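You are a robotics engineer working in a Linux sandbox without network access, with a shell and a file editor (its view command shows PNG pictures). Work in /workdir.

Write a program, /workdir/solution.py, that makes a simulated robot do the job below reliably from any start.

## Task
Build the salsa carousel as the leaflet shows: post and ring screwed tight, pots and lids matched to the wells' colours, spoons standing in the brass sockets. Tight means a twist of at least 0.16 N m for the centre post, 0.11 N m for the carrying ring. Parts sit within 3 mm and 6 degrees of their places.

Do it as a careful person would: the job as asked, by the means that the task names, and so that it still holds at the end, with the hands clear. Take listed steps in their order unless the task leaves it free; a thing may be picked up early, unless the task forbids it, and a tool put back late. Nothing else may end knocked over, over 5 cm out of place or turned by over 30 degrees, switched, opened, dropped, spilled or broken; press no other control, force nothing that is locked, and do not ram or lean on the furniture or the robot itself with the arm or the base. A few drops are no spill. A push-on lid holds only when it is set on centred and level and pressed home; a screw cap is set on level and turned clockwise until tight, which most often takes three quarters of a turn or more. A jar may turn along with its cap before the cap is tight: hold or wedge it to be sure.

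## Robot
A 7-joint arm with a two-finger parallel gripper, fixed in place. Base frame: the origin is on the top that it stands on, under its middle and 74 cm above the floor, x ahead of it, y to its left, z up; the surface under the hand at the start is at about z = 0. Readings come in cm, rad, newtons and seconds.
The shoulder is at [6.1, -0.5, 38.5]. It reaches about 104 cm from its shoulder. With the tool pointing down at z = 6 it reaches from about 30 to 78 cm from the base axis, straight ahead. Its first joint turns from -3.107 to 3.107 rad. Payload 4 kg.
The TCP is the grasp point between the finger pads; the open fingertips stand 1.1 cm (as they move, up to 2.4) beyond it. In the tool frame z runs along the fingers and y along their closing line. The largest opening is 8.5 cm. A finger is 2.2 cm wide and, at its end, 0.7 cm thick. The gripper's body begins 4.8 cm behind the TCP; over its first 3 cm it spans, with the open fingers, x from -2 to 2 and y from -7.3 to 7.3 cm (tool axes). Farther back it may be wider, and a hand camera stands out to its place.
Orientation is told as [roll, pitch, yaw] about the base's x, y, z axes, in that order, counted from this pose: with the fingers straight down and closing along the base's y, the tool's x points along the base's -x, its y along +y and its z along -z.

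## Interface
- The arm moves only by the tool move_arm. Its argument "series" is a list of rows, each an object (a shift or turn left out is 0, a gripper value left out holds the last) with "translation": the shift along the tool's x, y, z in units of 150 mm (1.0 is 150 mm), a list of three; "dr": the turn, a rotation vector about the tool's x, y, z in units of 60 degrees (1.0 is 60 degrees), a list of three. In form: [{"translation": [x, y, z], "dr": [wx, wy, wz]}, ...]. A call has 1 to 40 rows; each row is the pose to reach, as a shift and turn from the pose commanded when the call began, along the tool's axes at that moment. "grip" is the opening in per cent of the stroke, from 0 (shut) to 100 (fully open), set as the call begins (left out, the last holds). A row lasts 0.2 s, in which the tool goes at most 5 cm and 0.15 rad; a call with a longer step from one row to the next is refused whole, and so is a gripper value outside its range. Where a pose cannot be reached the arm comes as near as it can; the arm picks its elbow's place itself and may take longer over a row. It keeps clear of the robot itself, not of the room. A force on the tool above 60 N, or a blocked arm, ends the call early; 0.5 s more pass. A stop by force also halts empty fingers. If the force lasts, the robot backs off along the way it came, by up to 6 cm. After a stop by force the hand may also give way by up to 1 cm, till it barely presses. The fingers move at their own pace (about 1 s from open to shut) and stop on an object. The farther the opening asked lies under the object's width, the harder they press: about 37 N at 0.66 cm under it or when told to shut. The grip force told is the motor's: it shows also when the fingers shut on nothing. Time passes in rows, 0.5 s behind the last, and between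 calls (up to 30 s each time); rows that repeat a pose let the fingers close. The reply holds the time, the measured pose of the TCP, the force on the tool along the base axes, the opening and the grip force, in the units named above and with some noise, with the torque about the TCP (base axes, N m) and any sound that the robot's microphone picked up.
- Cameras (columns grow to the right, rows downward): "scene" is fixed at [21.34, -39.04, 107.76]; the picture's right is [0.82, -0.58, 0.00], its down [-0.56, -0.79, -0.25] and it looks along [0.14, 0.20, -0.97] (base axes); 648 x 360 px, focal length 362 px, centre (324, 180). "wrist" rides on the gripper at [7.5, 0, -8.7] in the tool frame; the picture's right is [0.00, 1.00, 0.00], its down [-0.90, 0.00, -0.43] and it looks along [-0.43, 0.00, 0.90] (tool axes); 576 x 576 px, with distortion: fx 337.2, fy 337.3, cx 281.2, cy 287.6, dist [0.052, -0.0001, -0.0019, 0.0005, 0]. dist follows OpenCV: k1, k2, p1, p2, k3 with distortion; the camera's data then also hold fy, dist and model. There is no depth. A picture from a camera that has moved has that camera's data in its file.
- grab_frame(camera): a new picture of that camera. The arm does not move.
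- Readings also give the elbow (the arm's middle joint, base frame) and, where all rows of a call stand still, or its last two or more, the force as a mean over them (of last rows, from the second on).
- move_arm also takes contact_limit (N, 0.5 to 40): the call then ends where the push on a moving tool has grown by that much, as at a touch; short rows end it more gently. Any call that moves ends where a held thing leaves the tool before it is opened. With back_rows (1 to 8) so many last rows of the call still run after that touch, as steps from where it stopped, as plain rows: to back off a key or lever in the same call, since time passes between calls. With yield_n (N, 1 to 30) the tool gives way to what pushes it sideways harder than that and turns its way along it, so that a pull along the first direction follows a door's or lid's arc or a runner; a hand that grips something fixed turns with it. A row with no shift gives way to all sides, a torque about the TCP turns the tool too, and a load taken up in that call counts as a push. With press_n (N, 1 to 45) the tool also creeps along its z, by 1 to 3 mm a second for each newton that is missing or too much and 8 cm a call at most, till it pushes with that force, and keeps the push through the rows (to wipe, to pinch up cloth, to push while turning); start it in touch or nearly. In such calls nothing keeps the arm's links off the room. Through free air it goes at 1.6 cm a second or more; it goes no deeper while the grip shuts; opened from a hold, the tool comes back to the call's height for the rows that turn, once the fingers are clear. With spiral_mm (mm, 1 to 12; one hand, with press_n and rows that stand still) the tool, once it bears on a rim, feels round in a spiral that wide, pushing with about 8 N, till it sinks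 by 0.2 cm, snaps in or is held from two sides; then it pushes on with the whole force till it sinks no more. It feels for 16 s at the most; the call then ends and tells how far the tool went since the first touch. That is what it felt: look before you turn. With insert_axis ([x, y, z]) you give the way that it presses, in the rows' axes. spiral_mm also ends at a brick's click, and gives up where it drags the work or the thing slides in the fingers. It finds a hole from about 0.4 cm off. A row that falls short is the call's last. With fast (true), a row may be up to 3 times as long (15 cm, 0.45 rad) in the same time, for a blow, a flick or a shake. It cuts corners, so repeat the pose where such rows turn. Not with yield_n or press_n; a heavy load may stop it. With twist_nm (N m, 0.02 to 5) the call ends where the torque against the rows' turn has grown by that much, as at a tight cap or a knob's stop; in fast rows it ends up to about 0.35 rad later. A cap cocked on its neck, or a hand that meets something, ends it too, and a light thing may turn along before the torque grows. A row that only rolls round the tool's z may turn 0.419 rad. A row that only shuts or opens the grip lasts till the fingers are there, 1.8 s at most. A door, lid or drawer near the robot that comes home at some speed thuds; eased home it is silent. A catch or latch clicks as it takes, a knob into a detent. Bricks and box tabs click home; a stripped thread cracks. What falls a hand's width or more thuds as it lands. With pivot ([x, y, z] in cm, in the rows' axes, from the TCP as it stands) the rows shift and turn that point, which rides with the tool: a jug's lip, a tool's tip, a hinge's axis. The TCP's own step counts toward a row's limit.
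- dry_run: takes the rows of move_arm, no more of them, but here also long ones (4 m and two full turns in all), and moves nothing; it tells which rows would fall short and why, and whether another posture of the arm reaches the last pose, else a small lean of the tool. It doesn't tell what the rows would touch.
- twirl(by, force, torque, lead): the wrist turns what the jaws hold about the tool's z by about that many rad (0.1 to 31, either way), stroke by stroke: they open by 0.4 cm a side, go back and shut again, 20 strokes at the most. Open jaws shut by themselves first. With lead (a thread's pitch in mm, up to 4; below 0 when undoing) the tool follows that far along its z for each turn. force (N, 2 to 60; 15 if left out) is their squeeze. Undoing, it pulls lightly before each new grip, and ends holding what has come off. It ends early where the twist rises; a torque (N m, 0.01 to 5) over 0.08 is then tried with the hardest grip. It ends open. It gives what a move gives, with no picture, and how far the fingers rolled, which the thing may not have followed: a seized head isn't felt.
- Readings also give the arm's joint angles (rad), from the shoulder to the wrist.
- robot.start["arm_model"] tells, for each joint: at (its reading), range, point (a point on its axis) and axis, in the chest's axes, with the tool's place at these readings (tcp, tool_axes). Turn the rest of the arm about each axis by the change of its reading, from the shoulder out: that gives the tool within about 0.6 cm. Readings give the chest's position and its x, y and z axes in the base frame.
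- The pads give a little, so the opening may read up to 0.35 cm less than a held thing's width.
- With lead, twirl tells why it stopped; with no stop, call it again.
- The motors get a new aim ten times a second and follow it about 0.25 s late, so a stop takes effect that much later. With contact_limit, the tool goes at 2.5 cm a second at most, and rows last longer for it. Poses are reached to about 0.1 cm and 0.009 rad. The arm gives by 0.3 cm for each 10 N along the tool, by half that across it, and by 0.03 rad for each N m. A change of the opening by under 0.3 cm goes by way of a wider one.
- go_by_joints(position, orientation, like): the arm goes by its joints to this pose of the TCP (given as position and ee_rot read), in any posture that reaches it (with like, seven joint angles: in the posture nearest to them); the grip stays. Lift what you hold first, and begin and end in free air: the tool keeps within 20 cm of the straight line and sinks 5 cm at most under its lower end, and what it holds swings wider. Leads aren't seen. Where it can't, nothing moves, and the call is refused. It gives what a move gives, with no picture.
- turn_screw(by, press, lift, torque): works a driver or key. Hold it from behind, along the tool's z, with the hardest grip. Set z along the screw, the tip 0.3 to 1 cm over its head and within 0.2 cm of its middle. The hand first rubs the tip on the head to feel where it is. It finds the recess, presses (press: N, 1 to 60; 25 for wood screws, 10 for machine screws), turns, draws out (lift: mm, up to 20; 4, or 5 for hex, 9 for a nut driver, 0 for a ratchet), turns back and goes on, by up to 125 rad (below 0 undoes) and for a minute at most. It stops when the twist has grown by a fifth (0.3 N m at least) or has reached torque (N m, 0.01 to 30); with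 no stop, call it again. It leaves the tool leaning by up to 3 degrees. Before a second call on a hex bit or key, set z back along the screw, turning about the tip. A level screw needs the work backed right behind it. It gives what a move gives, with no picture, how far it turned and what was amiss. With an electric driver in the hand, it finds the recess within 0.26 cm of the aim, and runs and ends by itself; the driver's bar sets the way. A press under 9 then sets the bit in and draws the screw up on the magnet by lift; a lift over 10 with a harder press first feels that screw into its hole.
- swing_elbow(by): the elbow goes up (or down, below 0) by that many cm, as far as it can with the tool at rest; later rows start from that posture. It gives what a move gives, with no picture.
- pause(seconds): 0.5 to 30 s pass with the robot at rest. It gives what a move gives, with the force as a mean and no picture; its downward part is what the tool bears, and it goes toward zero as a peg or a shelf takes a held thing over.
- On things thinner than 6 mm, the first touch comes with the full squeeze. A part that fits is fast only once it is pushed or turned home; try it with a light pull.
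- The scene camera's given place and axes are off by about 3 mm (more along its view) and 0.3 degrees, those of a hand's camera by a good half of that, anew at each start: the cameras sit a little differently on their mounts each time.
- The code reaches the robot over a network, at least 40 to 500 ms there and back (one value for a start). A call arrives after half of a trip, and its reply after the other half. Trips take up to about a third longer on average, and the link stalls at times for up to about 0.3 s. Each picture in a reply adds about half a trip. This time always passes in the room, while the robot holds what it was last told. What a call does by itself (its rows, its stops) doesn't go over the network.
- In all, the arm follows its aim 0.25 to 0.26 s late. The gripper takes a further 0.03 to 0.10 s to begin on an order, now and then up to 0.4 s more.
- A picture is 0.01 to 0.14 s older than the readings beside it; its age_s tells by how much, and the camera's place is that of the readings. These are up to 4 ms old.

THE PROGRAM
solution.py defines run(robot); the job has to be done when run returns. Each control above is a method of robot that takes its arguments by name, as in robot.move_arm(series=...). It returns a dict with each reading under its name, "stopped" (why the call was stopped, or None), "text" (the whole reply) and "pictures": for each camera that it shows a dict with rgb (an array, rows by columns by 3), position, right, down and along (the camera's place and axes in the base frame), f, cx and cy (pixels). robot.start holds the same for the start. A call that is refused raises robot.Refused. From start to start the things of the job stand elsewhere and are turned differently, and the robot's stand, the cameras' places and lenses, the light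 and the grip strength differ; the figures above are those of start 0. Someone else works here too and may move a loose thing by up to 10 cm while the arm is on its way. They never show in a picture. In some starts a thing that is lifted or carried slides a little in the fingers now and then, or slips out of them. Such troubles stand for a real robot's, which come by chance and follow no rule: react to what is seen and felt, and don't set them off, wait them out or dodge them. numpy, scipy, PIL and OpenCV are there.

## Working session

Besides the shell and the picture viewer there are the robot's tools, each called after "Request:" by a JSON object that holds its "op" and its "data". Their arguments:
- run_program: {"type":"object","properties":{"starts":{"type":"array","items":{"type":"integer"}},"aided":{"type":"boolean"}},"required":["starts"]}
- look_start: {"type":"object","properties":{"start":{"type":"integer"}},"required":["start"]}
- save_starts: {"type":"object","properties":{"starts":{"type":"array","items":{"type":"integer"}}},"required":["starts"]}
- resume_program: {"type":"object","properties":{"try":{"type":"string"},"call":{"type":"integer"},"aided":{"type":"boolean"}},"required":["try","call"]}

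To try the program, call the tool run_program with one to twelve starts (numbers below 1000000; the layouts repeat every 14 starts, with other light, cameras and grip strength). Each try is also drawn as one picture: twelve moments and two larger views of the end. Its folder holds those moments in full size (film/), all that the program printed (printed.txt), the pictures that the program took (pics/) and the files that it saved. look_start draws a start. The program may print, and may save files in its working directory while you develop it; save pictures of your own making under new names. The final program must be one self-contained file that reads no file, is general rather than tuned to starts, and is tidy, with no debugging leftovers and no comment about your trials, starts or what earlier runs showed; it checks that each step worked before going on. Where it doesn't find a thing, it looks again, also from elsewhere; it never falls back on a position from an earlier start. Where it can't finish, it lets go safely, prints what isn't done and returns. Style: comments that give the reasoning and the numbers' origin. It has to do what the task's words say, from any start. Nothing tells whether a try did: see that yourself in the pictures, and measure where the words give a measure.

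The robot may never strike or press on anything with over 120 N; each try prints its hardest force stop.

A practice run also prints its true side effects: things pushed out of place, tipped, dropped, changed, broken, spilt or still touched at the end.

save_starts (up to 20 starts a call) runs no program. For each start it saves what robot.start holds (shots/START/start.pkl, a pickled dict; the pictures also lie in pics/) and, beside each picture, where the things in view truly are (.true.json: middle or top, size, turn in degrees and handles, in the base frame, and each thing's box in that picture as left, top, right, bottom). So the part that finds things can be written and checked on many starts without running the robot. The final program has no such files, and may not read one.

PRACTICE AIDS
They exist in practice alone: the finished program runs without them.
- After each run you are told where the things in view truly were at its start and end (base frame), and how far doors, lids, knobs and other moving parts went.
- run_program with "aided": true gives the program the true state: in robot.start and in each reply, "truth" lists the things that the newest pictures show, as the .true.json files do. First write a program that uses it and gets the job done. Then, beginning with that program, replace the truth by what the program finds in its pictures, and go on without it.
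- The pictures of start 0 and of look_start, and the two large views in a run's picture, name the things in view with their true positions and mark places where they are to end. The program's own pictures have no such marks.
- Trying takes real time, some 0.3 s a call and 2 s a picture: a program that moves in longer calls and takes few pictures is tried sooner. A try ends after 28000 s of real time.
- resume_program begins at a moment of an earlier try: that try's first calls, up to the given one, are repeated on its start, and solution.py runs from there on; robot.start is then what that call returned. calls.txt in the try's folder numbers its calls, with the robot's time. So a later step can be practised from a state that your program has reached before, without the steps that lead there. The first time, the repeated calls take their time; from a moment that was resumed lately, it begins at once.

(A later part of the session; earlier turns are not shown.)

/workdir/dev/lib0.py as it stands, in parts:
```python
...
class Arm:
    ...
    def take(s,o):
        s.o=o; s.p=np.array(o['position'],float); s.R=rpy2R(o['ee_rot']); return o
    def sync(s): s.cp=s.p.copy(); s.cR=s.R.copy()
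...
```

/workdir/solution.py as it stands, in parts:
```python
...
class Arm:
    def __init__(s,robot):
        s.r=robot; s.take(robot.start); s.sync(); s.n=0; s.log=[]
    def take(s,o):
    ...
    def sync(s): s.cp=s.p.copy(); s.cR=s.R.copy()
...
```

View /workdir/dev/m1.png

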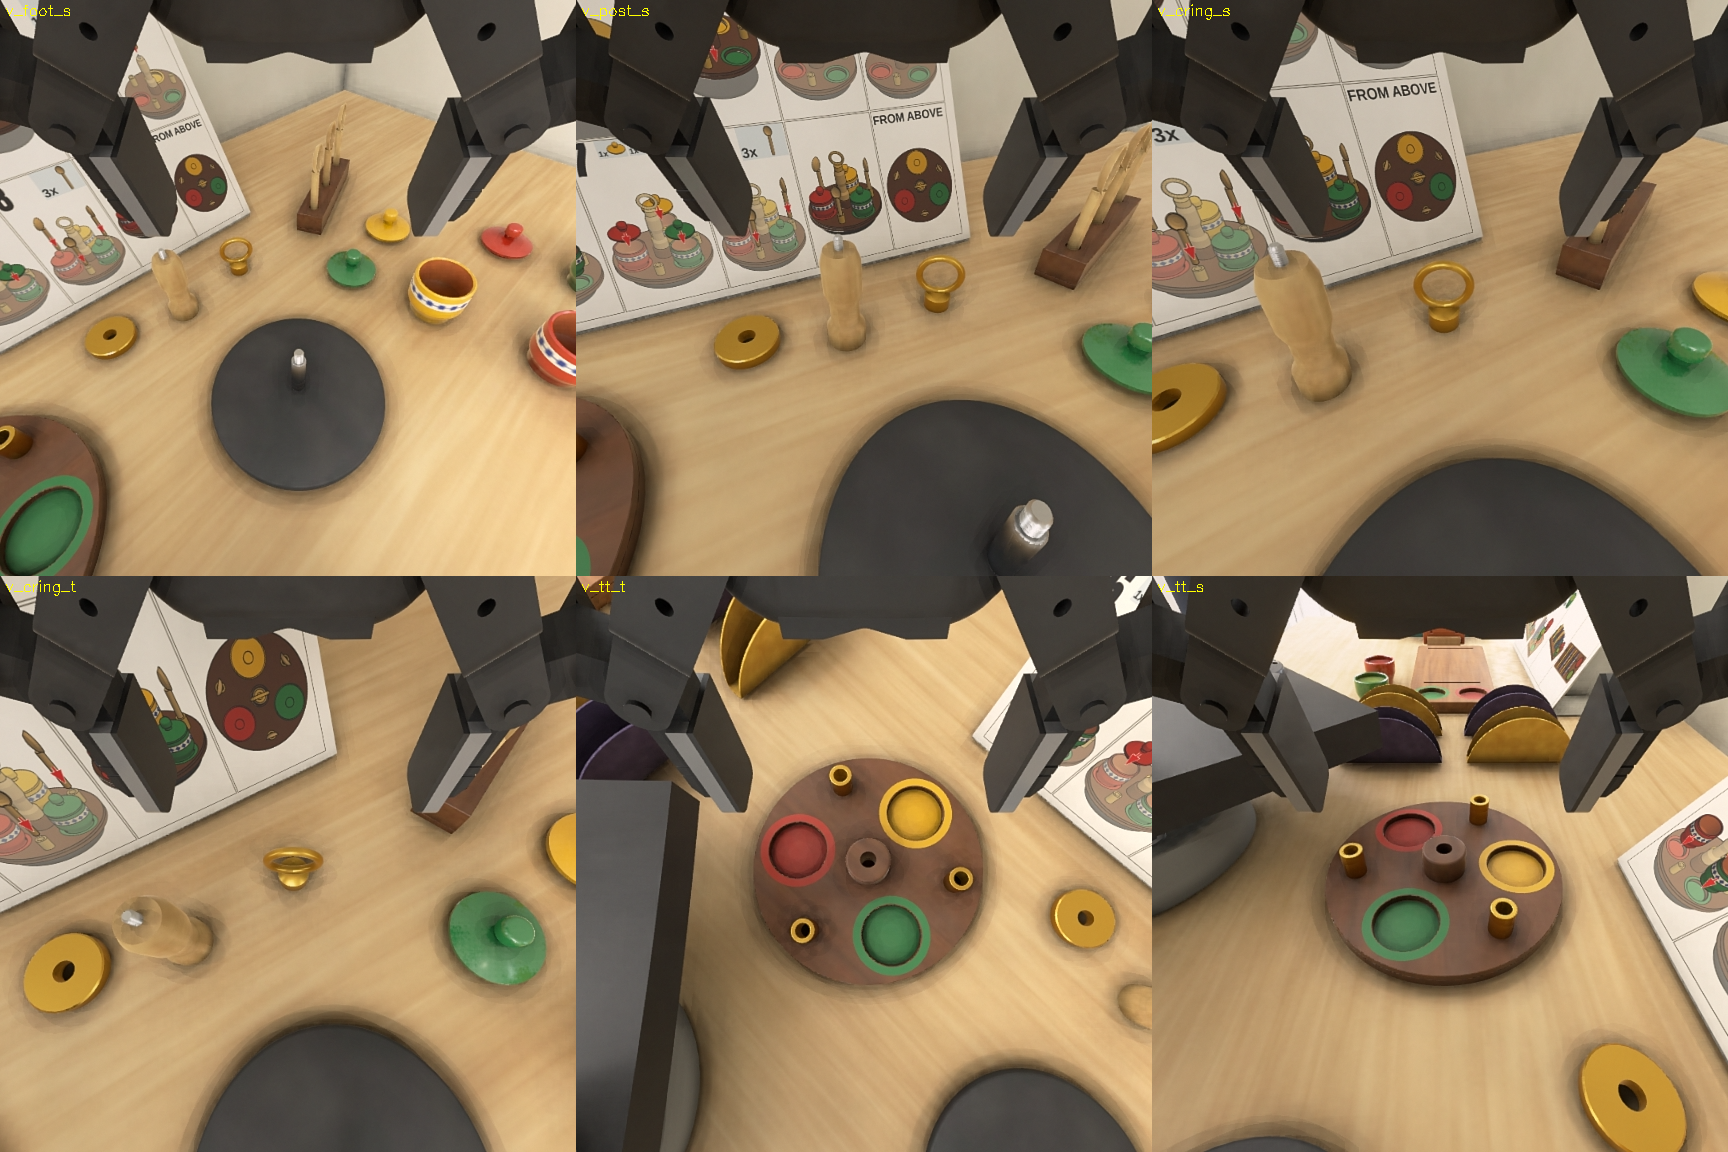

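View /workdir/dev/m2.png

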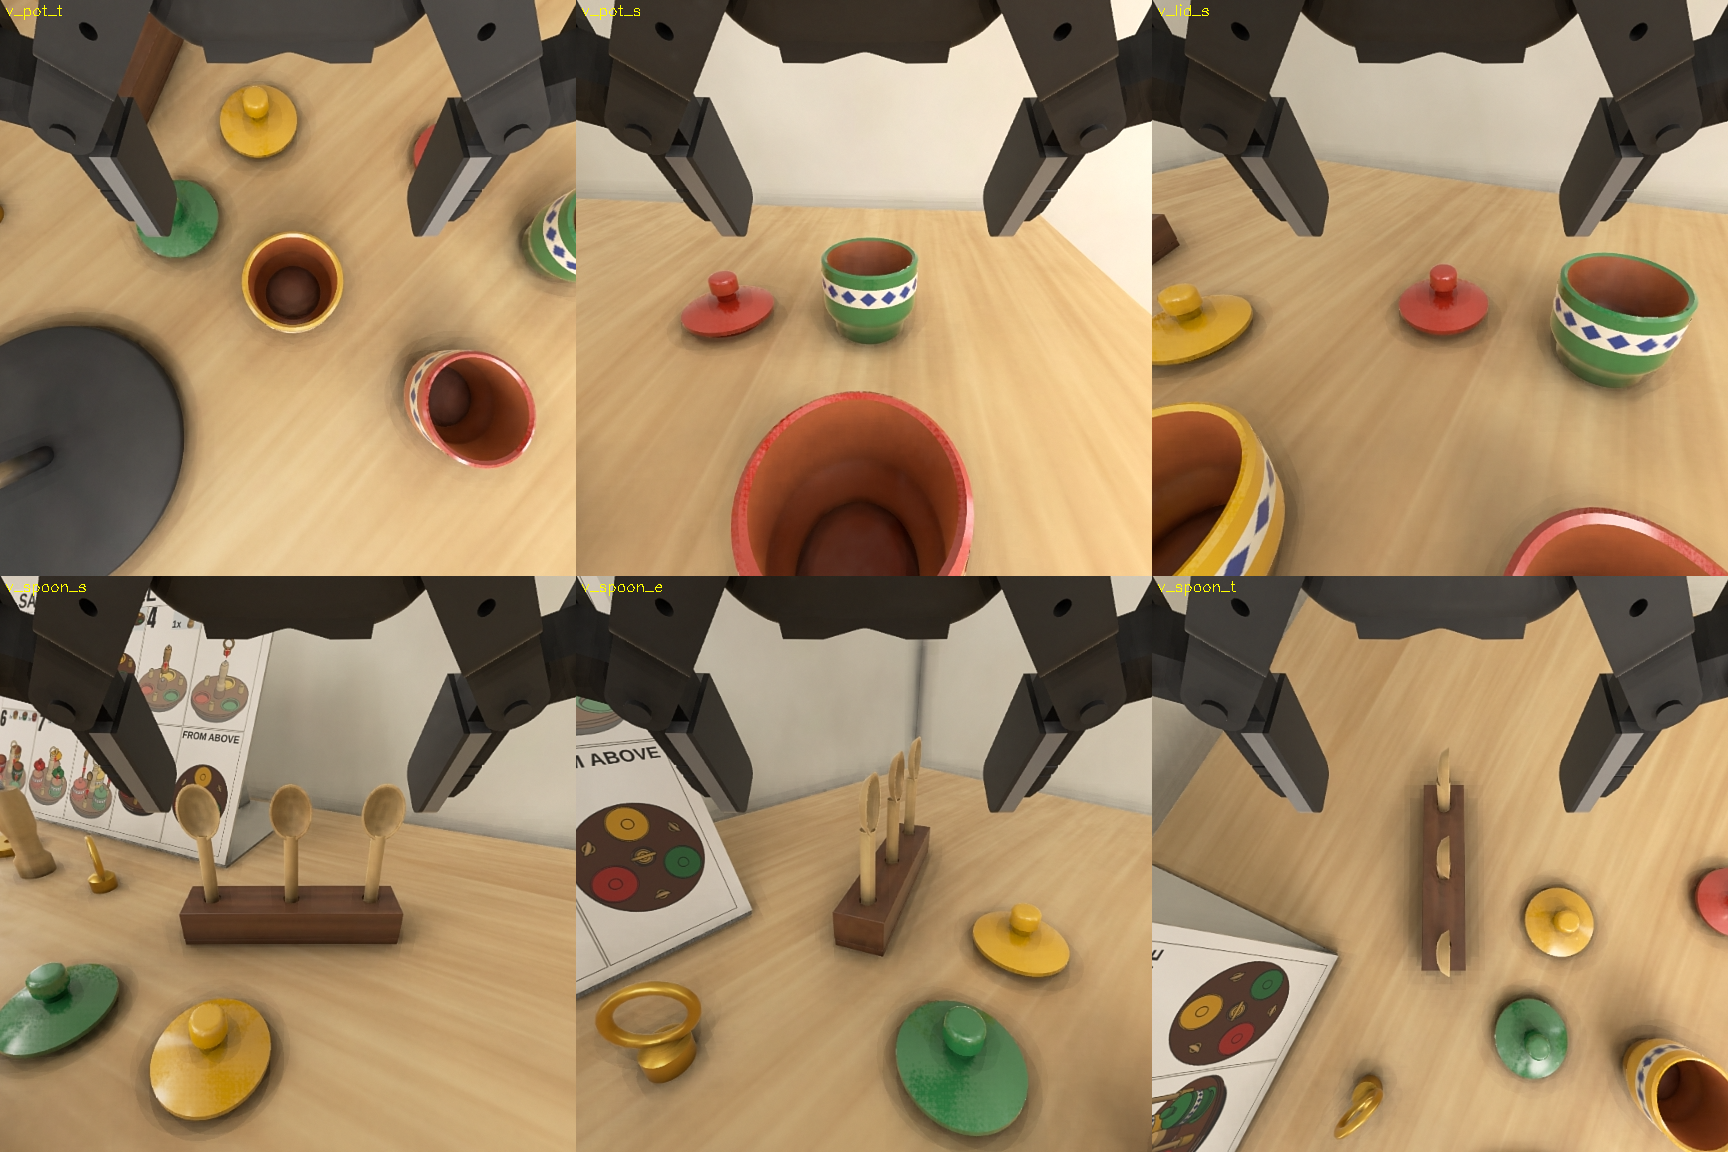

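```bash
cd /workdir; cat > dev/geo.py <<'E'
import numpy as np, cv2, pickle
from scipy.spatial.transform import Rotation as Rot
class Cam:
    def __init__(s,p,corr=None):
        s.p=np.array(p['position'],float); R=np.array([p['right'],p['down'],p['along']],float).T
        u,_,vt=np.linalg.svd(R); s.R=u@vt
        if corr is not None:
            s.p=s.p+s.R@corr[:3]; s.R=s.R@Rot.from_rotvec(corr[3:]).as_matrix()
        s.f=np.array([p['f'],p.get('fy',p['f'])]); s.c=np.array([p['cx'],p['cy']]); s.d=np.array(p.get('dist',np.zeros(5)),float); s.rgb=p['rgb']
    def proj(s,P):
        Q=(np.asarray(P,float)-s.p)@s.R; x=Q[...,0]/Q[...,2]; y=Q[...,1]/Q[...,2]; r2=x*x+y*y
        k1,k2,p1,p2,k3=s.d; g=1+r2*(k1+r2*(k2+r2*k3))
        return np.stack([x*g+2*p1*x*y+p2*(r2+2*x*x),y*g+p1*(r2+2*y*y)+2*p2*x*y],-1)*s.f+s.c
    def ray(s,uv):
        K=np.array([[s.f[0],0,s.c[0]],[0,s.f[1],s.c[1]],[0,0,1]])
        n=cv2.undistortPoints(np.array(uv,float).reshape(-1,1,2),K,s.d).reshape(-1,2)
        d=np.c_[n,np.ones(len(n))]@s.R.T
        return d/np.linalg.norm(d,axis=1,keepdims=True)
    def onz(s,uv,z):
        d=s.ray(uv); return s.p+d*((z-s.p[2])/d[:,2])[:,None]
def tri(cams,uvs):
    A=np.zeros((3,3));b=np.zeros(3)
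    for c,uv in zip(cams,uvs):
        d=c.ray(uv)[0]; M=np.eye(3)-np.outer(d,d); A+=M; b+=M@c.p
    return np.linalg.solve(A,b)
def views(run): return {n:p for n,p,o in pickle.load(open(f'/workdir/runs/{run}/views.pkl','rb'))}
def side(c,xy,w,z0,z1,res=40):
    """remap to the vertical plane through xy facing the camera"""
    d=np.array(xy)-c.p[:2]; d/=np.linalg.norm(d); e=np.array([d[1],-d[0]])
    u=np.arange(-w,w,1/res); z=np.arange(z1,z0,-1/res); U,Z=np.meshgrid(u,z)
    P=np.stack([xy[0]+U*e[0],xy[1]+U*e[1],Z],-1); uv=c.proj(P).astype(np.float32)
    im=cv2.remap(c.rgb[:,:,::-1],uv[...,0],uv[...,1],cv2.INTER_CUBIC).copy()
    for k in range(int(np.ceil(z0)),int(z1)+1):
        y=int((z1-k)*res); cv2.line(im,(0,y),(12,y),(255,0,0),1); cv2.putText(im,str(k),(12,y+4),0,0.4,(255,0,0),1)
        for j in range(-int(w),int(w)+1): cv2.circle(im,(int((j+w)*res),y),1,(255,0,0),-1)
    return im
def top(c,xy,w,z,res=40):
    u=np.arange(-w,w,1/res); X,Y=np.meshgrid(u,-u)
    P=np.stack([xy[0]+X,xy[1]+Y,np.full_like(X,z)],-1); uv=c.proj(P).astype(np.float32)
    im=cv2.remap(c.rgb[:,:,::-1],uv[...,0],uv[...,1],cv2.INTER_CUBIC).copy()
    for k in range(-int(w),int(w)+1):
        for j in range(-int(w),int(w)+1): cv2.circle(im,(int((j+w)*res),int((k+w)*res)),1,(255,0,0),-1)
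    return im
def tile(ims,cols):
    H=max(i.shape[0] for i in ims);W=max(i.shape[1] for i in ims)
    ims=[cv2.copyMakeBorder(i,0,H-i.shape[0],0,W-i.shape[1],0) for i in ims]
    while len(ims)%cols: ims.append(np.zeros_like(ims[0]))
    return np.vstack([np.hstack(ims[j:j+cols]) for j in range(0,len(ims),cols)])
E
cat > dev/t1.py <<'E'
from geo import *
V={k:Cam(p) for k,p in views('003_start0').items()}
ims=[side(V['post_s'],(45.9,6.9),3,-2,11,50),side(V['spoon_s'],(45.9,6.9),3,-2,11,50),side(V['cring_s'],(52.4,1.5),3,-2,11,50),side(V['spoon_s'],(67.1,-10.2),3,-1,12,50),side(V['spoon_e'],(61.5,-8.2),3,-1,12,50),side(V['foot_s'],(36,-5.9),3,-2,11,50)]
a=tile(ims,6)
ims=[side(V['pot_s'],(49.7,-40.5),4.5,-2,7,50),side(V['pot_s'],(56.7,-33.5),4.5,-2,7,50),side(V['tt_s'],(24,18),4.5,-2,7,50),side(V['post_s'],(42.1,13.6),4.5,-2,7,50)]
cv2.imwrite('m1.png',np.vstack([a,tile(ims,4)]))
S={i:Cam(pickle.load(open(f'../shots/{i}/start.pkl','rb'))['pictures']['scene']) for i in range(14)}
print(tri([S[0],S[2],S[7],S[5]],[(176,260),(106,264),(101,281),(72,163)]))
print(tri([S[0],S[2],S[7],S[5]],[(242,215),(198,277),(198,296),(124,211)]))
print(tri([S[2],S[7],S[5],S[1]],[(226,140),(227,143),(249,131),(219,141)]))
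E
cd dev; python3 t1.py
```

```text
[ -8.79338286 -12.82731285   9.29419851]
[ 12.81230912 -12.68781834  10.13243455]
[12.30830062 22.22372205  9.43960612]
```

View /workdir/dev/m1.png

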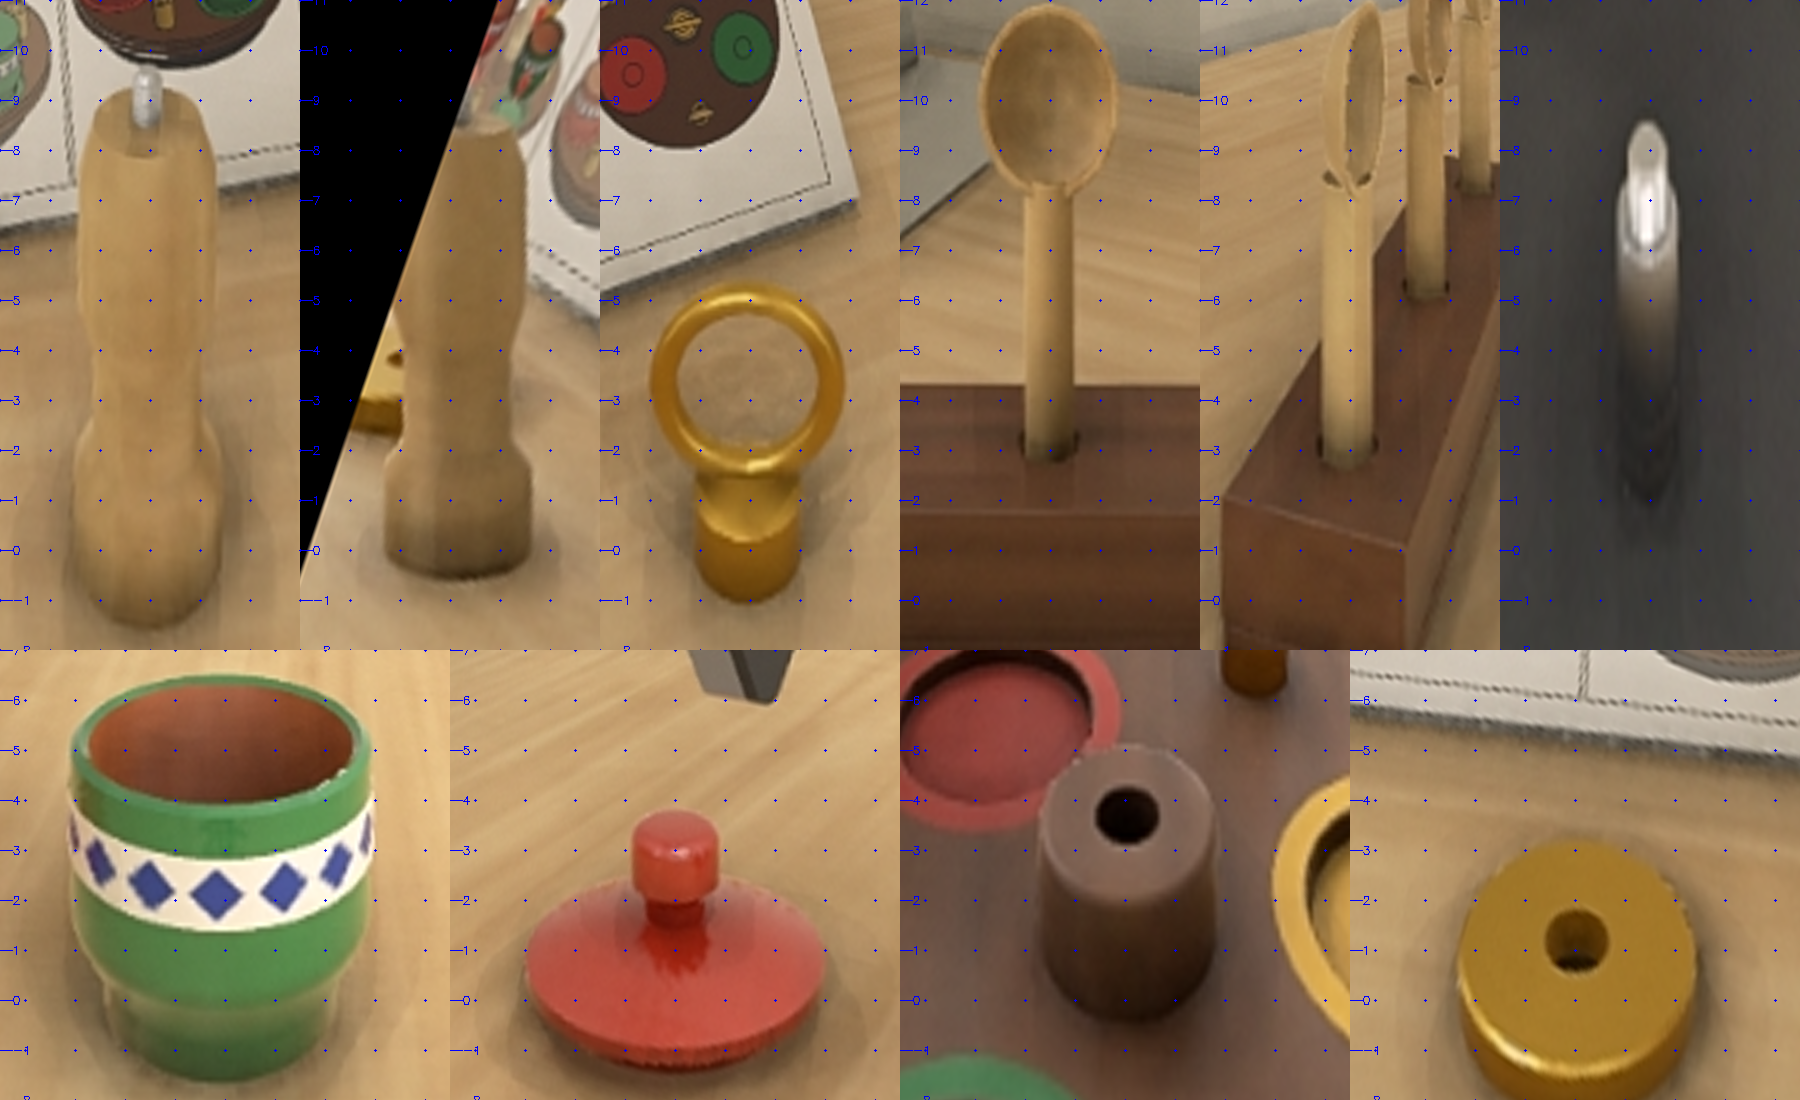

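```bash
cd /workdir; cat > dev/lib1.py <<'E'
import numpy as np, cv2, pickle, json
from scipy.spatial.transform import Rotation as Rot
R0=np.diag([-1.,1.,-1.])
def rpy2R(r): return Rot.from_euler('xyz',r).as_matrix()@R0
def Rz(a): return Rot.from_euler('z',a).as_matrix()
def down(yaw,pitch=0.): return Rz(yaw)@Rot.from_euler('y',pitch).as_matrix()@R0
def yaw_of(R): return np.arctan2(-R[0,1],R[1,1])
def bearing(p): return np.arctan2(p[1],p[0])
CAMP=np.array([7.5,0,-8.7])
def tip(w): return 2.4-(5.7-np.sqrt(5.7**2-max(w/2-0.63,0)**2))
class Arm:
    def __init__(s,robot):
        s.r=robot; s.take(robot.start); s.log=[]; s.n=0; s.truth=robot.start.get('truth')
    def take(s,o):
        s.o=o; s.p=np.array(o['position'],float); s.R=rpy2R(o['ee_rot']); s.n=getattr(s,'n',0)+1
        if o.get('truth'): s.truth=o['truth']
        return o
    def show(s,tag,full=False):
        o=s.o
        print(s.n,tag,'->',o['position'],o['ee_rot'],'F',o['ft_force'],'T',o['wrist_torque'],'w',o['gripper_width'],o['grasp_force'],'stop',o['stopped'],'t',o['clock'], ('q %s'%o['joint angles']) if full else '')
        std=('clock','position','ee_rot','ft_force','wrist_torque','gripper_width','grasp_force','joint a','elbow','joints allow','chest')
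        for l in o['text'].split('\n'):
            if not l.startswith(std): print('      |',l)
    def run(s,poses,tag='',full=False,**kw):
        rows=[{'translation':(s.R.T@(p-s.p)/15).tolist(),'dr':(Rot.from_matrix(s.R.T@R).as_rotvec()/(np.pi/3)).tolist()} for p,R in poses]
        s.take(s.r.move_arm(series=rows,**kw)); s.show(tag+str(kw or ''),full); return s.o
    def line(s,p,R=None,step=3,rstep=0.14,hold=0,**kw):
        R=s.R if R is None else R; p=np.array(p,float)
        w=Rot.from_matrix(s.R.T@R).as_rotvec()
        n=max(1,int(np.ceil(max(np.linalg.norm(p-s.p)/step,np.linalg.norm(w)/rstep))))
        P=[(s.p+(p-s.p)*k/n,s.R@Rot.from_rotvec(w*k/n).as_matrix()) for k in range(1,n+1)]
        return s.run(P+[P[-1]]*hold,'line %s'%np.round(p,2),**kw)
    def fine(s,p,R,tol=0.03,n=4):
        for _ in range(n):
            if np.linalg.norm(s.p-p)<tol and np.linalg.norm(Rot.from_matrix(s.R.T@R).as_rotvec())<0.003: break
            s.line(p,R)
    def travel(s,p,yaw,pitch=0.,step=4.,**kw):
        p=np.array(p,float)
        for _ in range(4):
            b0,b1=bearing(s.p),bearing(p); r0,r1=np.hypot(*s.p[:2]),np.hypot(*p[:2])
            y0=yaw_of(s.R); psi0=(y0-b0)%(2*np.pi); guess=s.o['joint angles'][6]+np.pi
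            psi0+=2*np.pi*np.round((guess-psi0)/(2*np.pi))
            psi1=(yaw-b1)%(2*np.pi); p0=np.arcsin(np.clip(-(Rz(-y0)@s.R)[0,2],-1,1))
            L=np.sqrt((r1-r0)**2+(max(r0,r1)*(b1-b0))**2+(p[2]-s.p[2])**2)
            n=max(1,int(np.ceil(max(L/step,np.hypot(b1+psi1-b0-psi0,pitch-p0)/0.14))))
            P=[]
            for k in range(1,n+1):
                t=k/n; b=b0+(b1-b0)*t; r=r0+(r1-r0)*t
                P.append((np.array([r*np.cos(b),r*np.sin(b),s.p[2]+(p[2]-s.p[2])*t]),down(b+psi0+(psi1-psi0)*t,p0+(pitch-p0)*t)))
            s.run(P[:20],'travel %s %.2f'%(np.round(p,2),yaw),True,**kw)
            if n<=20: break
    def grip(s,w,n=1,**kw):
        s.take(s.r.move_arm(series=[{'translation':[0,0,0]}]*n,grip=float(np.clip(w/8.5*100,0,100)),**kw)); s.show('grip %.2f'%w); return s.o
    def call(s,name,**kw):
        s.take(getattr(s.r,name)(**kw)); s.show(name+str(kw),True); return s.o
    def snap(s,name,cam='wrist'):
        o=s.take(s.r.grab_frame(camera=cam)); p=o['pictures'][cam]
        s.log.append((name,p,{k:v for k,v in o.items() if k!='pictures'}))
        cv2.imwrite(f'v_{name}.png',p['rgb'][:,:,::-1]); return p
    def save(s): pickle.dump(s.log,open('views.pkl','wb'))
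    def T(s,name): return [t for t in s.truth if t['name']==name]
    def tell(s,*names):
        for t in s.truth:
            if t['name'] in names: print('   TRUE',t['name'],t['centre'],t['yaw'],t['tilt'],t['foot_top_z'])
E
cat dev/lib1.py > solution.py; cat >> solution.py <<'E'
def run(robot):
    a=Arm(robot)
    try: main(a)
    finally: a.save()
def main(a):
    T0={t['name']:np.array(t['centre']) for t in a.truth}
    F=T0['carousel foot']; B=T0['bearing ring']; TT=T0['turntable']; P=T0['centre post']
    yl=np.radians(45)
    def at(c,z): return np.array([c[0],c[1],z])
    # bearing
    a.travel(at(B,18),yl,grip=75); a.line(at(B,8),down(yl)); a.fine(at(B,8),down(yl)); a.snap('b_pre')
    a.line(at(B,2.35),down(yl),contact_limit=8); a.fine(at(B,2.35),down(yl)); a.snap('b_open')
    a.grip(0); a.snap('b_shut'); a.line(at(B,14),down(yl)); a.snap('b_held')
    yf=bearing(F)+np.pi
    a.travel(at(F,14),yf); a.fine(at(F,11.5),down(yf)); a.snap('b_over')
    a.line(at(F,2.5),down(yf),step=1,contact_limit=6); a.snap('b_down'); a.tell('bearing ring','carousel foot')
    a.grip(6.5); a.line(at(F,16),down(yf)); a.snap('b_done'); a.tell('bearing ring','carousel foot')
    # turntable
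    yt=bearing(TT)+np.pi
    a.travel(at(TT,16),yt); a.fine(at(TT,10),down(yt)); a.snap('t_pre')
    a.line(at(TT,4.2),down(yt),contact_limit=8); a.fine(at(TT,4.2),down(yt)); a.snap('t_open')
    a.grip(0); a.call('pause',seconds=0.5); a.line(at(TT,5.2),down(yt)); a.call('pause',seconds=1); a.snap('t_held0');a.tell('turntable')
    a.line(at(TT,17),down(yt)); a.snap('t_held'); a.tell('turntable')
    a.travel(at(F,17),yf); a.fine(at(F,13),down(yf)); a.snap('t_over'); a.tell('turntable')
    a.line(at(F,5),down(yf),step=1,contact_limit=6); a.snap('t_down'); a.tell('turntable','bearing ring','carousel foot')
    a.grip(5.5); a.line(at(F,18),down(yf)); a.snap('t_done'); a.tell('turntable','bearing ring','carousel foot')
    # post
    a.travel(at(P,20),yl); a.fine(at(P,14),down(yl)); a.snap('p_pre')
    a.line(at(P,7.2),down(yl),contact_limit=8); a.fine(at(P,7.2),down(yl)); a.snap('p_open')
    a.grip(0); a.line(at(P,18),down(yl)); a.snap('p_held'); a.tell('centre post')
    yp=bearing(F)+2*np.pi-0.6
    a.travel(at(F,18),yp); a.fine(at(F,15.6),down(yp)); a.snap('p_over'); a.tell('centre post')
    a.line(at(F,12),down(yp),step=0.3,contact_limit=5); a.snap('p_down'); a.tell('centre post','turntable','carousel foot')
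E
```

```text
(no output)
```

Request:
{"op": "run_program", "data": {"starts": [0], "aided": true}}

```text
start 0: the program crashed; ended at 8 s after 7 calls; force stops 0; side effects: none; picture: runs/004_start0/film.png
truly, at the start (base frame, cm): carousel foot middle [36.0, -5.9, 3.9], turned -35.0 degrees; bearing ring middle [42.1, 13.6, 0.5], turned 63.0 degrees; turntable middle [24.0, 18.0, 1.9], turned -42.0 degrees; salsa pot middle [39.2, -31.3, 2.6], turned 49.0 degrees; pot lid middle [56.7, -33.5, 1.7], turned 63.0 degrees; salsa spoon middle [61.5, -8.2, 6.0], turned -19.0 degrees; salsa pot middle [49.7, -40.5, 2.6], turned 15.0 degrees; pot lid middle [51.9, -12.6, 1.7], turned 27.0 degrees; salsa spoon middle [67.1, -10.2, 6.0], turned -19.0 degrees; salsa pot middle [46.3, -21.2, 2.6], turned 41.0 degrees; pot lid middle [59.9, -18.5, 1.7], turned 50.0 degrees; salsa spoon middle [72.8, -12.1, 6.0], turned -19.0 degrees; centre post middle [45.9, 6.9, 4.8], turned 49.0 degrees; carrying ring middle [52.4, 1.5, 2.7], turned -74.0 degrees; spoon block middle [67.1, -10.2, 1.5], turned -19.0 degrees; salsa carousel leaflet middle [55.4, 22.5, 13.3], turned -45.0 degrees
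truly, at the end (base frame, cm): carousel foot middle [36.0, -5.9, 3.9], turned -35.0 degrees; bearing ring middle [42.1, 13.6, 0.5], turned 63.0 degrees; turntable middle [24.0, 18.0, 1.9], turned -42.0 degrees; salsa pot middle [39.2, -31.3, 2.6], turned 49.0 degrees; pot lid middle [56.7, -33.5, 1.7], turned 63.0 degrees; salsa spoon middle [61.5, -8.2, 6.0], turned -19.0 degrees; salsa pot middle [49.7, -40.5, 2.6], turned 15.0 degrees; pot lid middle [51.9, -12.6, 1.7], turned 27.0 degrees; salsa spoon middle [67.1, -10.2, 6.0], turned -19.0 degrees; salsa pot middle [46.3, -21.2, 2.6], turned 41.0 degrees; pot lid middle [59.9, -18.5, 1.7], turned 50.0 degrees; salsa spoon middle [72.8, -12.1, 6.0], turned -19.0 degrees; centre post middle [45.9, 6.9, 4.8], turned 49.0 degrees; carrying ring middle [52.4, 1.5, 2.7], turned -74.0 degrees; salsa carousel leaflet middle [55.4, 22.5, 13.3], turned -45.0 degrees; spoon block middle [67.1, -10.2, 1.5], turned -19.0 degrees
1 travel [42.1 13.6 18. ] 0.79{'grip': 75} -> [41.83, 13.57, 17.89] [-0.002, 0.0, 0.787] F [0.6, -0.1, 0.1] T [0.01, 0.0, -0.01] w 6.46 0.0 stop None t 2.5 q [0.702, 0.548, 0.473, 2.049, -0.408, 0.637, -2.309]
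2 line [42.1 13.6  8. ] -> [42.13, 13.65, 8.09] [0.0, 0.002, 0.785] F [-0.2, -0.5, 0.1] T [-0.02, -0.01, 0.01] w 6.46 0.0 stop None t 4.0 
3 line [42.1 13.6  8. ] -> [42.22, 13.62, 7.94] [0.0, -0.002, 0.784] F [-0.1, 0.0, 0.2] T [0.0, -0.03, -0.05] w 6.46 0.0 stop None t 4.8 
4 line [42.1 13.6  8. ] -> [42.13, 13.52, 8.06] [0.0, -0.002, 0.785] F [0.3, -0.8, 0.5] T [0.0, 0.0, -0.01] w 6.46 0.0 stop None t 5.7 
5 line [42.1 13.6  8. ] -> [42.2, 13.62, 7.92] [0.0, 0.0, 0.785] F [-0.4, -0.3, 0.4] T [0.0, -0.04, 0.01] w 6.46 0.1 stop None t 6.6 
6 line [42.1 13.6  8. ] -> [42.04, 13.61, 8.04] [0.0, -0.002, 0.785] F [0.1, 0.5, 0.4] T [0.02, -0.01, -0.02] w 6.46 0.0 stop None t 7.4 
Traceback (most recent call last):
  File "solution.py", line 67, in run
    try: main(a)
         ~~~~^^^
  File "solution.py", line 75, in main
    a.travel(at(B,18),yl,grip=75); a.line(at(B,8),down(yl)); a.fine(at(B,8),down(yl)); a.snap('b_pre')
                                                                                       ~~~~~~^^^^^^^^^
  File "solution.py", line 57, in snap
    o=s.take(s.r.grab_frame(camera=cam)); p=o['pictures'][cam]
  File "solution.py", line 15, in take
    s.o=o; s.p=np.array(o['position'],float); s.R=rpy2R(o['ee_rot']); s.n=getattr(s,'n',0)+1
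                        ~^^^^^^^^^^^^
KeyError: 'position'
```

```bash
cd /workdir; python3 - <<'E'
s=open('dev/lib1.py').read()
s=s.replace("o=s.take(s.r.grab_frame(camera=cam)); p=o['pictures'][cam]","o=s.r.grab_frame(camera=cam); p=o['pictures'][cam]; s.n+=1; s.truth=o.get('truth') or s.truth")
s=s.replace("s.log.append((name,p,{k:v for k,v in o.items() if k!='pictures'}))","s.log.append((name,p,dict({k:v for k,v in s.o.items() if k!='pictures'},truth=s.truth)))")
open('dev/lib1.py','w').write(s)
t=open('solution.py').read()
open('dev/exp1.py','w').write(t[t.index('def run(robot)'):])
E
cat dev/lib1.py > solution.py; cat >> solution.py <<'E'
def run(robot):
    a=Arm(robot)
    a.travel([38,10,20],2.5)
    def rel(d,n=1,**kw):
        a.take(robot.move_arm(series=[{'translation':(a.R.T@np.array(d)/15).tolist()}]*n,**kw)); print(d,n,kw,a.o['position'],a.o['ee_rot'],a.o['clock'])
    for k in range(4): rel([0,0,0])
    for k in range(3): a.take(robot.pause(seconds=0.5)); print('pause',a.o['position'],a.o['ee_rot'])
    for k in range(3): rel([0,0,0],3)
    for k in range(3):
        o=robot.grab_frame(camera='wrist'); print(o['text'],o['pictures']['wrist']['position'],o['pictures']['wrist']['right'])
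    for k in range(5): rel([0.02,0,0])
    for k in range(5): rel([-0.02,0,0])
    for k in range(4): rel([0,0.1,0])
    for k in range(4): rel([0,-0.1,0])
    for k in range(4): rel([0,0,-1])
    for k in range(4): rel([0,0,1])
    for k in range(4): rel([0,0,-1],contact_limit=5)
    for k in range(2): rel([0,0,0])
    for k in range(2): rel([0,0,0],grip=50*k)
E
```

```text
(no output)
```

Request:
{"op": "run_program", "data": {"starts": [0], "aided": true}}

```text
start 0: the program ran to its end; ended at 48 s after 48 calls; force stops 0; side effects: none; picture: runs/005_start0/film.png
truly, at the start (base frame, cm): carousel foot middle [36.0, -5.9, 3.9], turned -35.0 degrees; bearing ring middle [42.1, 13.6, 0.5], turned 63.0 degrees; turntable middle [24.0, 18.0, 1.9], turned -42.0 degrees; salsa pot middle [39.2, -31.3, 2.6], turned 49.0 degrees; pot lid middle [56.7, -33.5, 1.7], turned 63.0 degrees; salsa spoon middle [61.5, -8.2, 6.0], turned -19.0 degrees; salsa pot middle [49.7, -40.5, 2.6], turned 15.0 degrees; pot lid middle [51.9, -12.6, 1.7], turned 27.0 degrees; salsa spoon middle [67.1, -10.2, 6.0], turned -19.0 degrees; salsa pot middle [46.3, -21.2, 2.6], turned 41.0 degrees; pot lid middle [59.9, -18.5, 1.7], turned 50.0 degrees; salsa spoon middle [72.8, -12.1, 6.0], turned -19.0 degrees; centre post middle [45.9, 6.9, 4.8], turned 49.0 degrees; carrying ring middle [52.4, 1.5, 2.7], turned -74.0 degrees; spoon block middle [67.1, -10.2, 1.5], turned -19.0 degrees; salsa carousel leaflet middle [55.4, 22.5, 13.3], turned -45.0 degrees
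truly, at the end (base frame, cm): carousel foot middle [36.0, -5.9, 3.9], turned -35.0 degrees; bearing ring middle [42.1, 13.6, 0.5], turned 63.0 degrees; turntable middle [24.0, 18.0, 1.9], turned -42.0 degrees; salsa pot middle [39.2, -31.3, 2.6], turned 49.0 degrees; pot lid middle [56.7, -33.5, 1.7], turned 63.0 degrees; salsa spoon middle [61.5, -8.2, 6.0], turned -19.0 degrees; salsa pot middle [49.7, -40.5, 2.6], turned 15.0 degrees; pot lid middle [51.9, -12.6, 1.7], turned 27.0 degrees; salsa spoon middle [67.1, -10.2, 6.0], turned -19.0 degrees; salsa pot middle [46.3, -21.2, 2.6], turned 41.0 degrees; pot lid middle [59.9, -18.5, 1.7], turned 50.0 degrees; salsa spoon middle [72.8, -12.1, 6.0], turned -19.0 degrees; centre post middle [45.9, 6.9, 4.8], turned 49.0 degrees; carrying ring middle [52.4, 1.5, 2.7], turned -74.0 degrees; salsa carousel leaflet middle [55.4, 22.5, 13.3], turned -45.0 degrees; spoon block middle [67.1, -10.2, 1.5], turned -19.0 degrees
003, 0.0, 2.501] 13.6
[0, 0, 0] 3 {} [37.96, 10.04, 19.93] [0.004, 0.0, 2.499] 14.8
taken [44.01  5.59 28.74] [-0.5995 -0.8003  0.0028]
taken [44.01  5.59 28.74] [-0.5996 -0.8003  0.0028]
taken [44.01  5.59 28.74] [-0.5995 -0.8003  0.0028]
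[0.02, 0, 0] 1 {} [37.96, 10.04, 19.93] [0.004, 0.0, 2.499] 16.4
[0.02, 0, 0] 1 {} [37.96, 10.04, 19.93] [0.004, 0.0, 2.499] 17.5
[0.02, 0, 0] 1 {} [38.03, 9.98, 19.92] [0.004, 0.0, 2.499] 18.5
[0.02, 0, 0] 1 {} [38.02, 9.99, 19.92] [0.004, 0.0, 2.499] 19.3
[0.02, 0, 0] 1 {} [38.02, 9.99, 19.93] [0.003, 0.0, 2.501] 20.2
[-0.02, 0, 0] 1 {} [38.02, 9.99, 19.93] [0.003, 0.0, 2.499] 21.0
[-0.02, 0, 0] 1 {} [38.02, 9.99, 19.93] [0.003, 0.0, 2.501] 21.9
[-0.02, 0, 0] 1 {} [38.02, 9.99, 19.92] [0.004, 0.0, 2.499] 22.7
[-0.02, 0, 0] 1 {} [38.02, 9.99, 19.92] [0.003, 0.0, 2.501] 23.6
[-0.02, 0, 0] 1 {} [37.95, 10.05, 19.91] [0.003, 0.0, 2.501] 24.4
[0, 0.1, 0] 1 {} [38.02, 10.12, 19.92] [0.003, 0.0, 2.501] 25.5
[0, 0.1, 0] 1 {} [37.93, 10.19, 19.93] [0.003, 0.0, 2.501] 26.3
[0, 0.1, 0] 1 {} [38.01, 10.29, 19.94] [0.003, 0.0, 2.501] 27.2
[0, 0.1, 0] 1 {} [37.98, 10.39, 19.93] [0.003, 0.0, 2.499] 28.0
[0, -0.1, 0] 1 {} [38.06, 10.37, 19.9] [0.004, 0.0, 2.501] 28.9
[0, -0.1, 0] 1 {} [37.96, 10.25, 19.93] [0.003, 0.0, 2.499] 29.8
[0, -0.1, 0] 1 {} [37.96, 10.07, 19.93] [0.003, 0.0, 2.499] 30.6
[0, -0.1, 0] 1 {} [37.96, 10.02, 19.99] [0.003, 0.0, 2.499] 31.6
[0, 0, -1] 1 {} [37.93, 9.94, 18.99] [0.003, -0.002, 2.499] 32.5
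[0, 0, -1] 1 {} [37.79, 9.93, 18.02] [0.003, -0.002, 2.499] 33.4
[0, 0, -1] 1 {} [37.93, 9.99, 17.0] [0.003, -0.002, 2.499] 34.2
[0, 0, -1] 1 {} [37.97, 10.0, 16.0] [0.003, -0.002, 2.499] 35.0
[0, 0, 1] 1 {} [37.81, 10.01, 17.11] [0.002, 0.0, 2.501] 35.9
[0, 0, 1] 1 {} [37.88, 9.94, 18.03] [0.004, 0.0, 2.499] 36.8
[0, 0, 1] 1 {} [38.0, 9.93, 19.05] [0.002, 0.0, 2.501] 37.6
[0, 0, 1] 1 {} [38.0, 9.95, 20.05] [0.002, 0.0, 2.501] 38.5
[0, 0, -1] 1 {'contact_limit': 5} [37.9, 10.03, 18.98] [0.003, -0.002, 2.501] 39.5
[0, 0, -1] 1 {'contact_limit': 5} [37.9, 10.0, 18.06] [0.003, -0.002, 2.501] 40.6
[0, 0, -1] 1 {'contact_limit': 5} [37.97, 10.0, 17.01] [0.003, -0.002, 2.499] 41.6
[0, 0, -1] 1 {'contact_limit': 5} [38.03, 10.07, 15.98] [0.003, 0.0, 2.499] 42.7
[0, 0, 0] 1 {} [38.02, 10.08, 15.99] [0.003, 0.0, 2.501] 43.5
[0, 0, 0] 1 {} [38.02, 10.08, 15.99] [0.003, 0.0, 2.499] 44.4
[0, 0, 0] 1 {'grip': 0} [38.02, 10.08, 15.98] [0.003, 0.0, 2.499] 46.5
[0, 0, 0] 1 {'grip': 50} [38.02, 10.08, 15.98] [0.003, 0.0, 2.499] 48.0
```

```bash
cd /workdir; python3 - <<'E'
s=open('dev/lib1.py').read()
s=s.replace("s.r=robot; s.take(robot.start);","s.r=robot; s.take(robot.start); s.sync();")
s=s.replace("    def show(s","    def sync(s): s.cp=s.p.copy(); s.cR=s.R.copy(); s.k=1\n    def show(s")
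s=s.replace("""        rows=[{'translation':(s.R.T@(p-s.p)/15).tolist(),'dr':(Rot.from_matrix(s.R.T@R).as_rotvec()/(np.pi/3)).tolist()} for p,R in poses]
        s.take(s.r.move_arm(series=rows,**kw)); s.show(tag+str(kw or ''),full); return s.o""",
"""        rows=[{'translation':(s.cR.T@(p-s.cp)/15).tolist(),'dr':(Rot.from_matrix(s.cR.T@R).as_rotvec()/(np.pi/3)).tolist()} for p,R in poses]
        s.take(s.r.move_arm(series=rows,**kw)); s.show(tag+str(kw or ''),full)
        s.cp,s.cR=poses[-1]
        if s.o['stopped'] or 'press_n' in kw or 'yield_n' in kw or np.linalg.norm(s.p-s.cp)>0.6: s.sync()
        else:
            s.k+=1; g=max(1/s.k,0.25); s.cp=s.cp+g*(s.p-s.cp); s.cR=s.cR@Rot.from_rotvec(g*Rot.from_matrix(s.cR.T@s.R).as_rotvec()).as_matrix()
        return s.o""")
s=s.replace("R=s.R if R is None else R; p=np.array(p,float)\n        w=Rot.from_matrix(s.R.T@R).as_rotvec()","R=s.cR if R is None else R; p=np.array(p,float)\n        w=Rot.from_matrix(s.cR.T@R).as_rotvec()")
s=s.replace("P=[(s.p+(p-s.p)*k/n,s.R@Rot.from_rotvec(w*k/n).as_matrix())","P=[(s.cp+(p-s.cp)*k/n,s.cR@Rot.from_rotvec(w*k/n).as_matrix())")
s=s.replace("def fine(s,p,R,tol=0.03,n=4)","def fine(s,p,R,tol=0.07,n=2)").replace("<0.003: break","<0.006: break")
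s=s.replace("s.show(name+str(kw),True); return s.o","s.show(name+str(kw),True)\n        if name!='pause': s.sync()\n        return s.o")
open('dev/lib1.py','w').write(s)
E
cat dev/lib1.py dev/exp1.py > solution.py
```

```text
(no output)
```

Request:
{"op": "run_program", "data": {"starts": [0], "aided": true}}

```text
start 0: the program ran to its end; ended at 81 s after 61 calls; force stops 0; side effects: salsa post is still touched; picture: runs/006_start0/film.png
truly, at the start (base frame, cm): carousel foot middle [36.0, -5.9, 3.9], turned -35.0 degrees; bearing ring middle [42.1, 13.6, 0.5], turned 63.0 degrees; turntable middle [24.0, 18.0, 1.9], turned -42.0 degrees; salsa pot middle [39.2, -31.3, 2.6], turned 49.0 degrees; pot lid middle [56.7, -33.5, 1.7], turned 63.0 degrees; salsa spoon middle [61.5, -8.2, 6.0], turned -19.0 degrees; salsa pot middle [49.7, -40.5, 2.6], turned 15.0 degrees; pot lid middle [51.9, -12.6, 1.7], turned 27.0 degrees; salsa spoon middle [67.1, -10.2, 6.0], turned -19.0 degrees; salsa pot middle [46.3, -21.2, 2.6], turned 41.0 degrees; pot lid middle [59.9, -18.5, 1.7], turned 50.0 degrees; salsa spoon middle [72.8, -12.1, 6.0], turned -19.0 degrees; centre post middle [45.9, 6.9, 4.8], turned 49.0 degrees; carrying ring middle [52.4, 1.5, 2.7], turned -74.0 degrees; spoon block middle [67.1, -10.2, 1.5], turned -19.0 degrees; salsa carousel leaflet middle [55.4, 22.5, 13.3], turned -45.0 degrees
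truly, at the end (base frame, cm): turntable middle [36.0, -5.9, 4.7], turned -85.0 degrees; salsa pot middle [39.2, -31.3, 2.6], turned 49.0 degrees; pot lid middle [56.7, -33.5, 1.7], turned 63.0 degrees; salsa spoon middle [61.5, -8.2, 6.0], turned -19.0 degrees; salsa pot middle [49.7, -40.5, 2.6], turned 15.0 degrees; pot lid middle [51.9, -12.6, 1.7], turned 27.0 degrees; salsa spoon middle [67.1, -10.2, 6.0], turned -19.0 degrees; salsa pot middle [46.3, -21.2, 2.6], turned 41.0 degrees; pot lid middle [59.9, -18.5, 1.7], turned 50.0 degrees; salsa spoon middle [72.8, -12.1, 6.0], turned -19.0 degrees; centre post middle [36.0, -5.9, 11.8], turned -40.0 degrees; carrying ring middle [52.4, 1.5, 2.7], turned -74.0 degrees; spoon block middle [67.1, -10.2, 1.5], turned -19.0 degrees; salsa carousel leaflet middle [55.4, 22.5, 13.3], turned -45.0 degrees
45.99, 7.03, 20.11] [-0.002, -0.003, 0.778] F [-1.2, -0.6, -0.2] T [0.02, 0.0, 0.02] w 5.56 0.0 stop None t 58.1 q [0.393, 0.515, 0.309, 1.951, -0.234, 0.705, -2.307]
46 line [45.9  6.9 14. ] -> [45.79, 6.91, 14.07] [0.0, 0.0, 0.789] F [-0.4, -0.9, 0.4] T [-0.01, -0.01, -0.04] w 5.56 0.0 stop None t 59.3 
47 line [45.9  6.9 14. ] -> [45.82, 6.91, 14.12] [-0.002, -0.002, 0.789] F [0.2, -0.3, 0.5] T [0.03, 0.02, 0.0] w 5.56 0.1 stop None t 60.2 
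49 line [45.9  6.9  7.2]{'contact_limit': 8} -> [45.89, 6.71, 7.02] [0.0, -0.002, 0.789] F [0.1, -0.5, -0.3] T [-0.03, -0.01, 0.01] w 5.56 0.0 stop None t 63.9 
50 line [45.9  6.9  7.2] -> [45.92, 6.83, 7.17] [0.0, -0.002, 0.78] F [0.3, -0.2, 0.5] T [-0.01, 0.01, 0.01] w 5.56 0.0 stop None t 64.7 
51 line [45.9  6.9  7.2] -> [45.92, 6.83, 7.17] [0.0, -0.002, 0.78] F [-0.6, 0.2, 0.4] T [0.02, 0.0, -0.05] w 5.56 0.1 stop None t 65.5 
53 grip 0.00 -> [45.96, 6.87, 7.17] [0.0, 0.0, 0.782] F [-0.7, -0.2, 1.0] T [-0.02, 0.0, 0.01] w 2.78 37.2 stop None t 67.3 
      | mean force: [-0.01, -0.08, 0.22]
54 line [45.9  6.9 18. ] -> [45.89, 6.98, 17.97] [-0.001, 0.0, 0.783] F [-0.6, 0.1, -0.8] T [-0.02, 0.03, 0.0] w 2.78 37.0 stop None t 68.7 
   TRUE centre post [45.9, 7.0, 15.5] 49.0 0 [10.8, 20.3]
56 travel [36.  -5.9 18. ] 5.52 -> [40.64, -1.28, 18.03] [0.0, 0.0, -2.717] F [-0.2, -1.4, -0.8] T [0.02, -0.01, -0.02] w 2.78 36.8 stop None t 73.7 q [-0.414, 0.525, -0.503, 2.136, 0.454, 0.585, 0.007]
57 travel [36.  -5.9 18. ] 5.52 -> [36.12, -5.92, 18.06] [-0.005, -0.002, -0.761] F [0.0, -0.5, -0.4] T [0.05, -0.02, 0.0] w 2.78 36.7 stop None t 77.1 q [-0.932, 0.679, -1.054, 2.246, 0.925, 0.759, 1.604]
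58 line [36.  -5.9 15.6] -> [36.06, -5.88, 15.6] [0.004, 0.002, -0.765] F [-0.2, 0.2, -0.5] T [-0.03, -0.01, -0.02] w 2.78 37.2 stop None t 78.0 
   TRUE centre post [36.0, -5.8, 13.2] -40.0 0 [8.4, 18.0]
60 line [36.  -5.9 12. ]{'contact_limit': 5} -> [36.04, -5.93, 14.18] [0.004, 0.002, -0.765] F [0.6, 0.2, 0.0] T [0.04, 0.05, -0.02] w 2.78 37.0 stop stopped in row 7: the force on the tool changed by as much as was asked; the commanded pose now lies on the row's line, as far along as the tool got t 80.2 
      | stopped in row 7: the force on the tool changed by as much as was asked; the commanded pose now lies on the row's line, as far along as the tool got
   TRUE carousel foot [36.0, -5.9, 3.9] -35.0 0 [0.0, 7.8]
   TRUE turntable [36.0, -5.9, 4.7] -85.0 0 [2.8, 6.6]
   TRUE centre post [36.0, -5.9, 11.8] -40.0 0 [7.0, 16.5]
```

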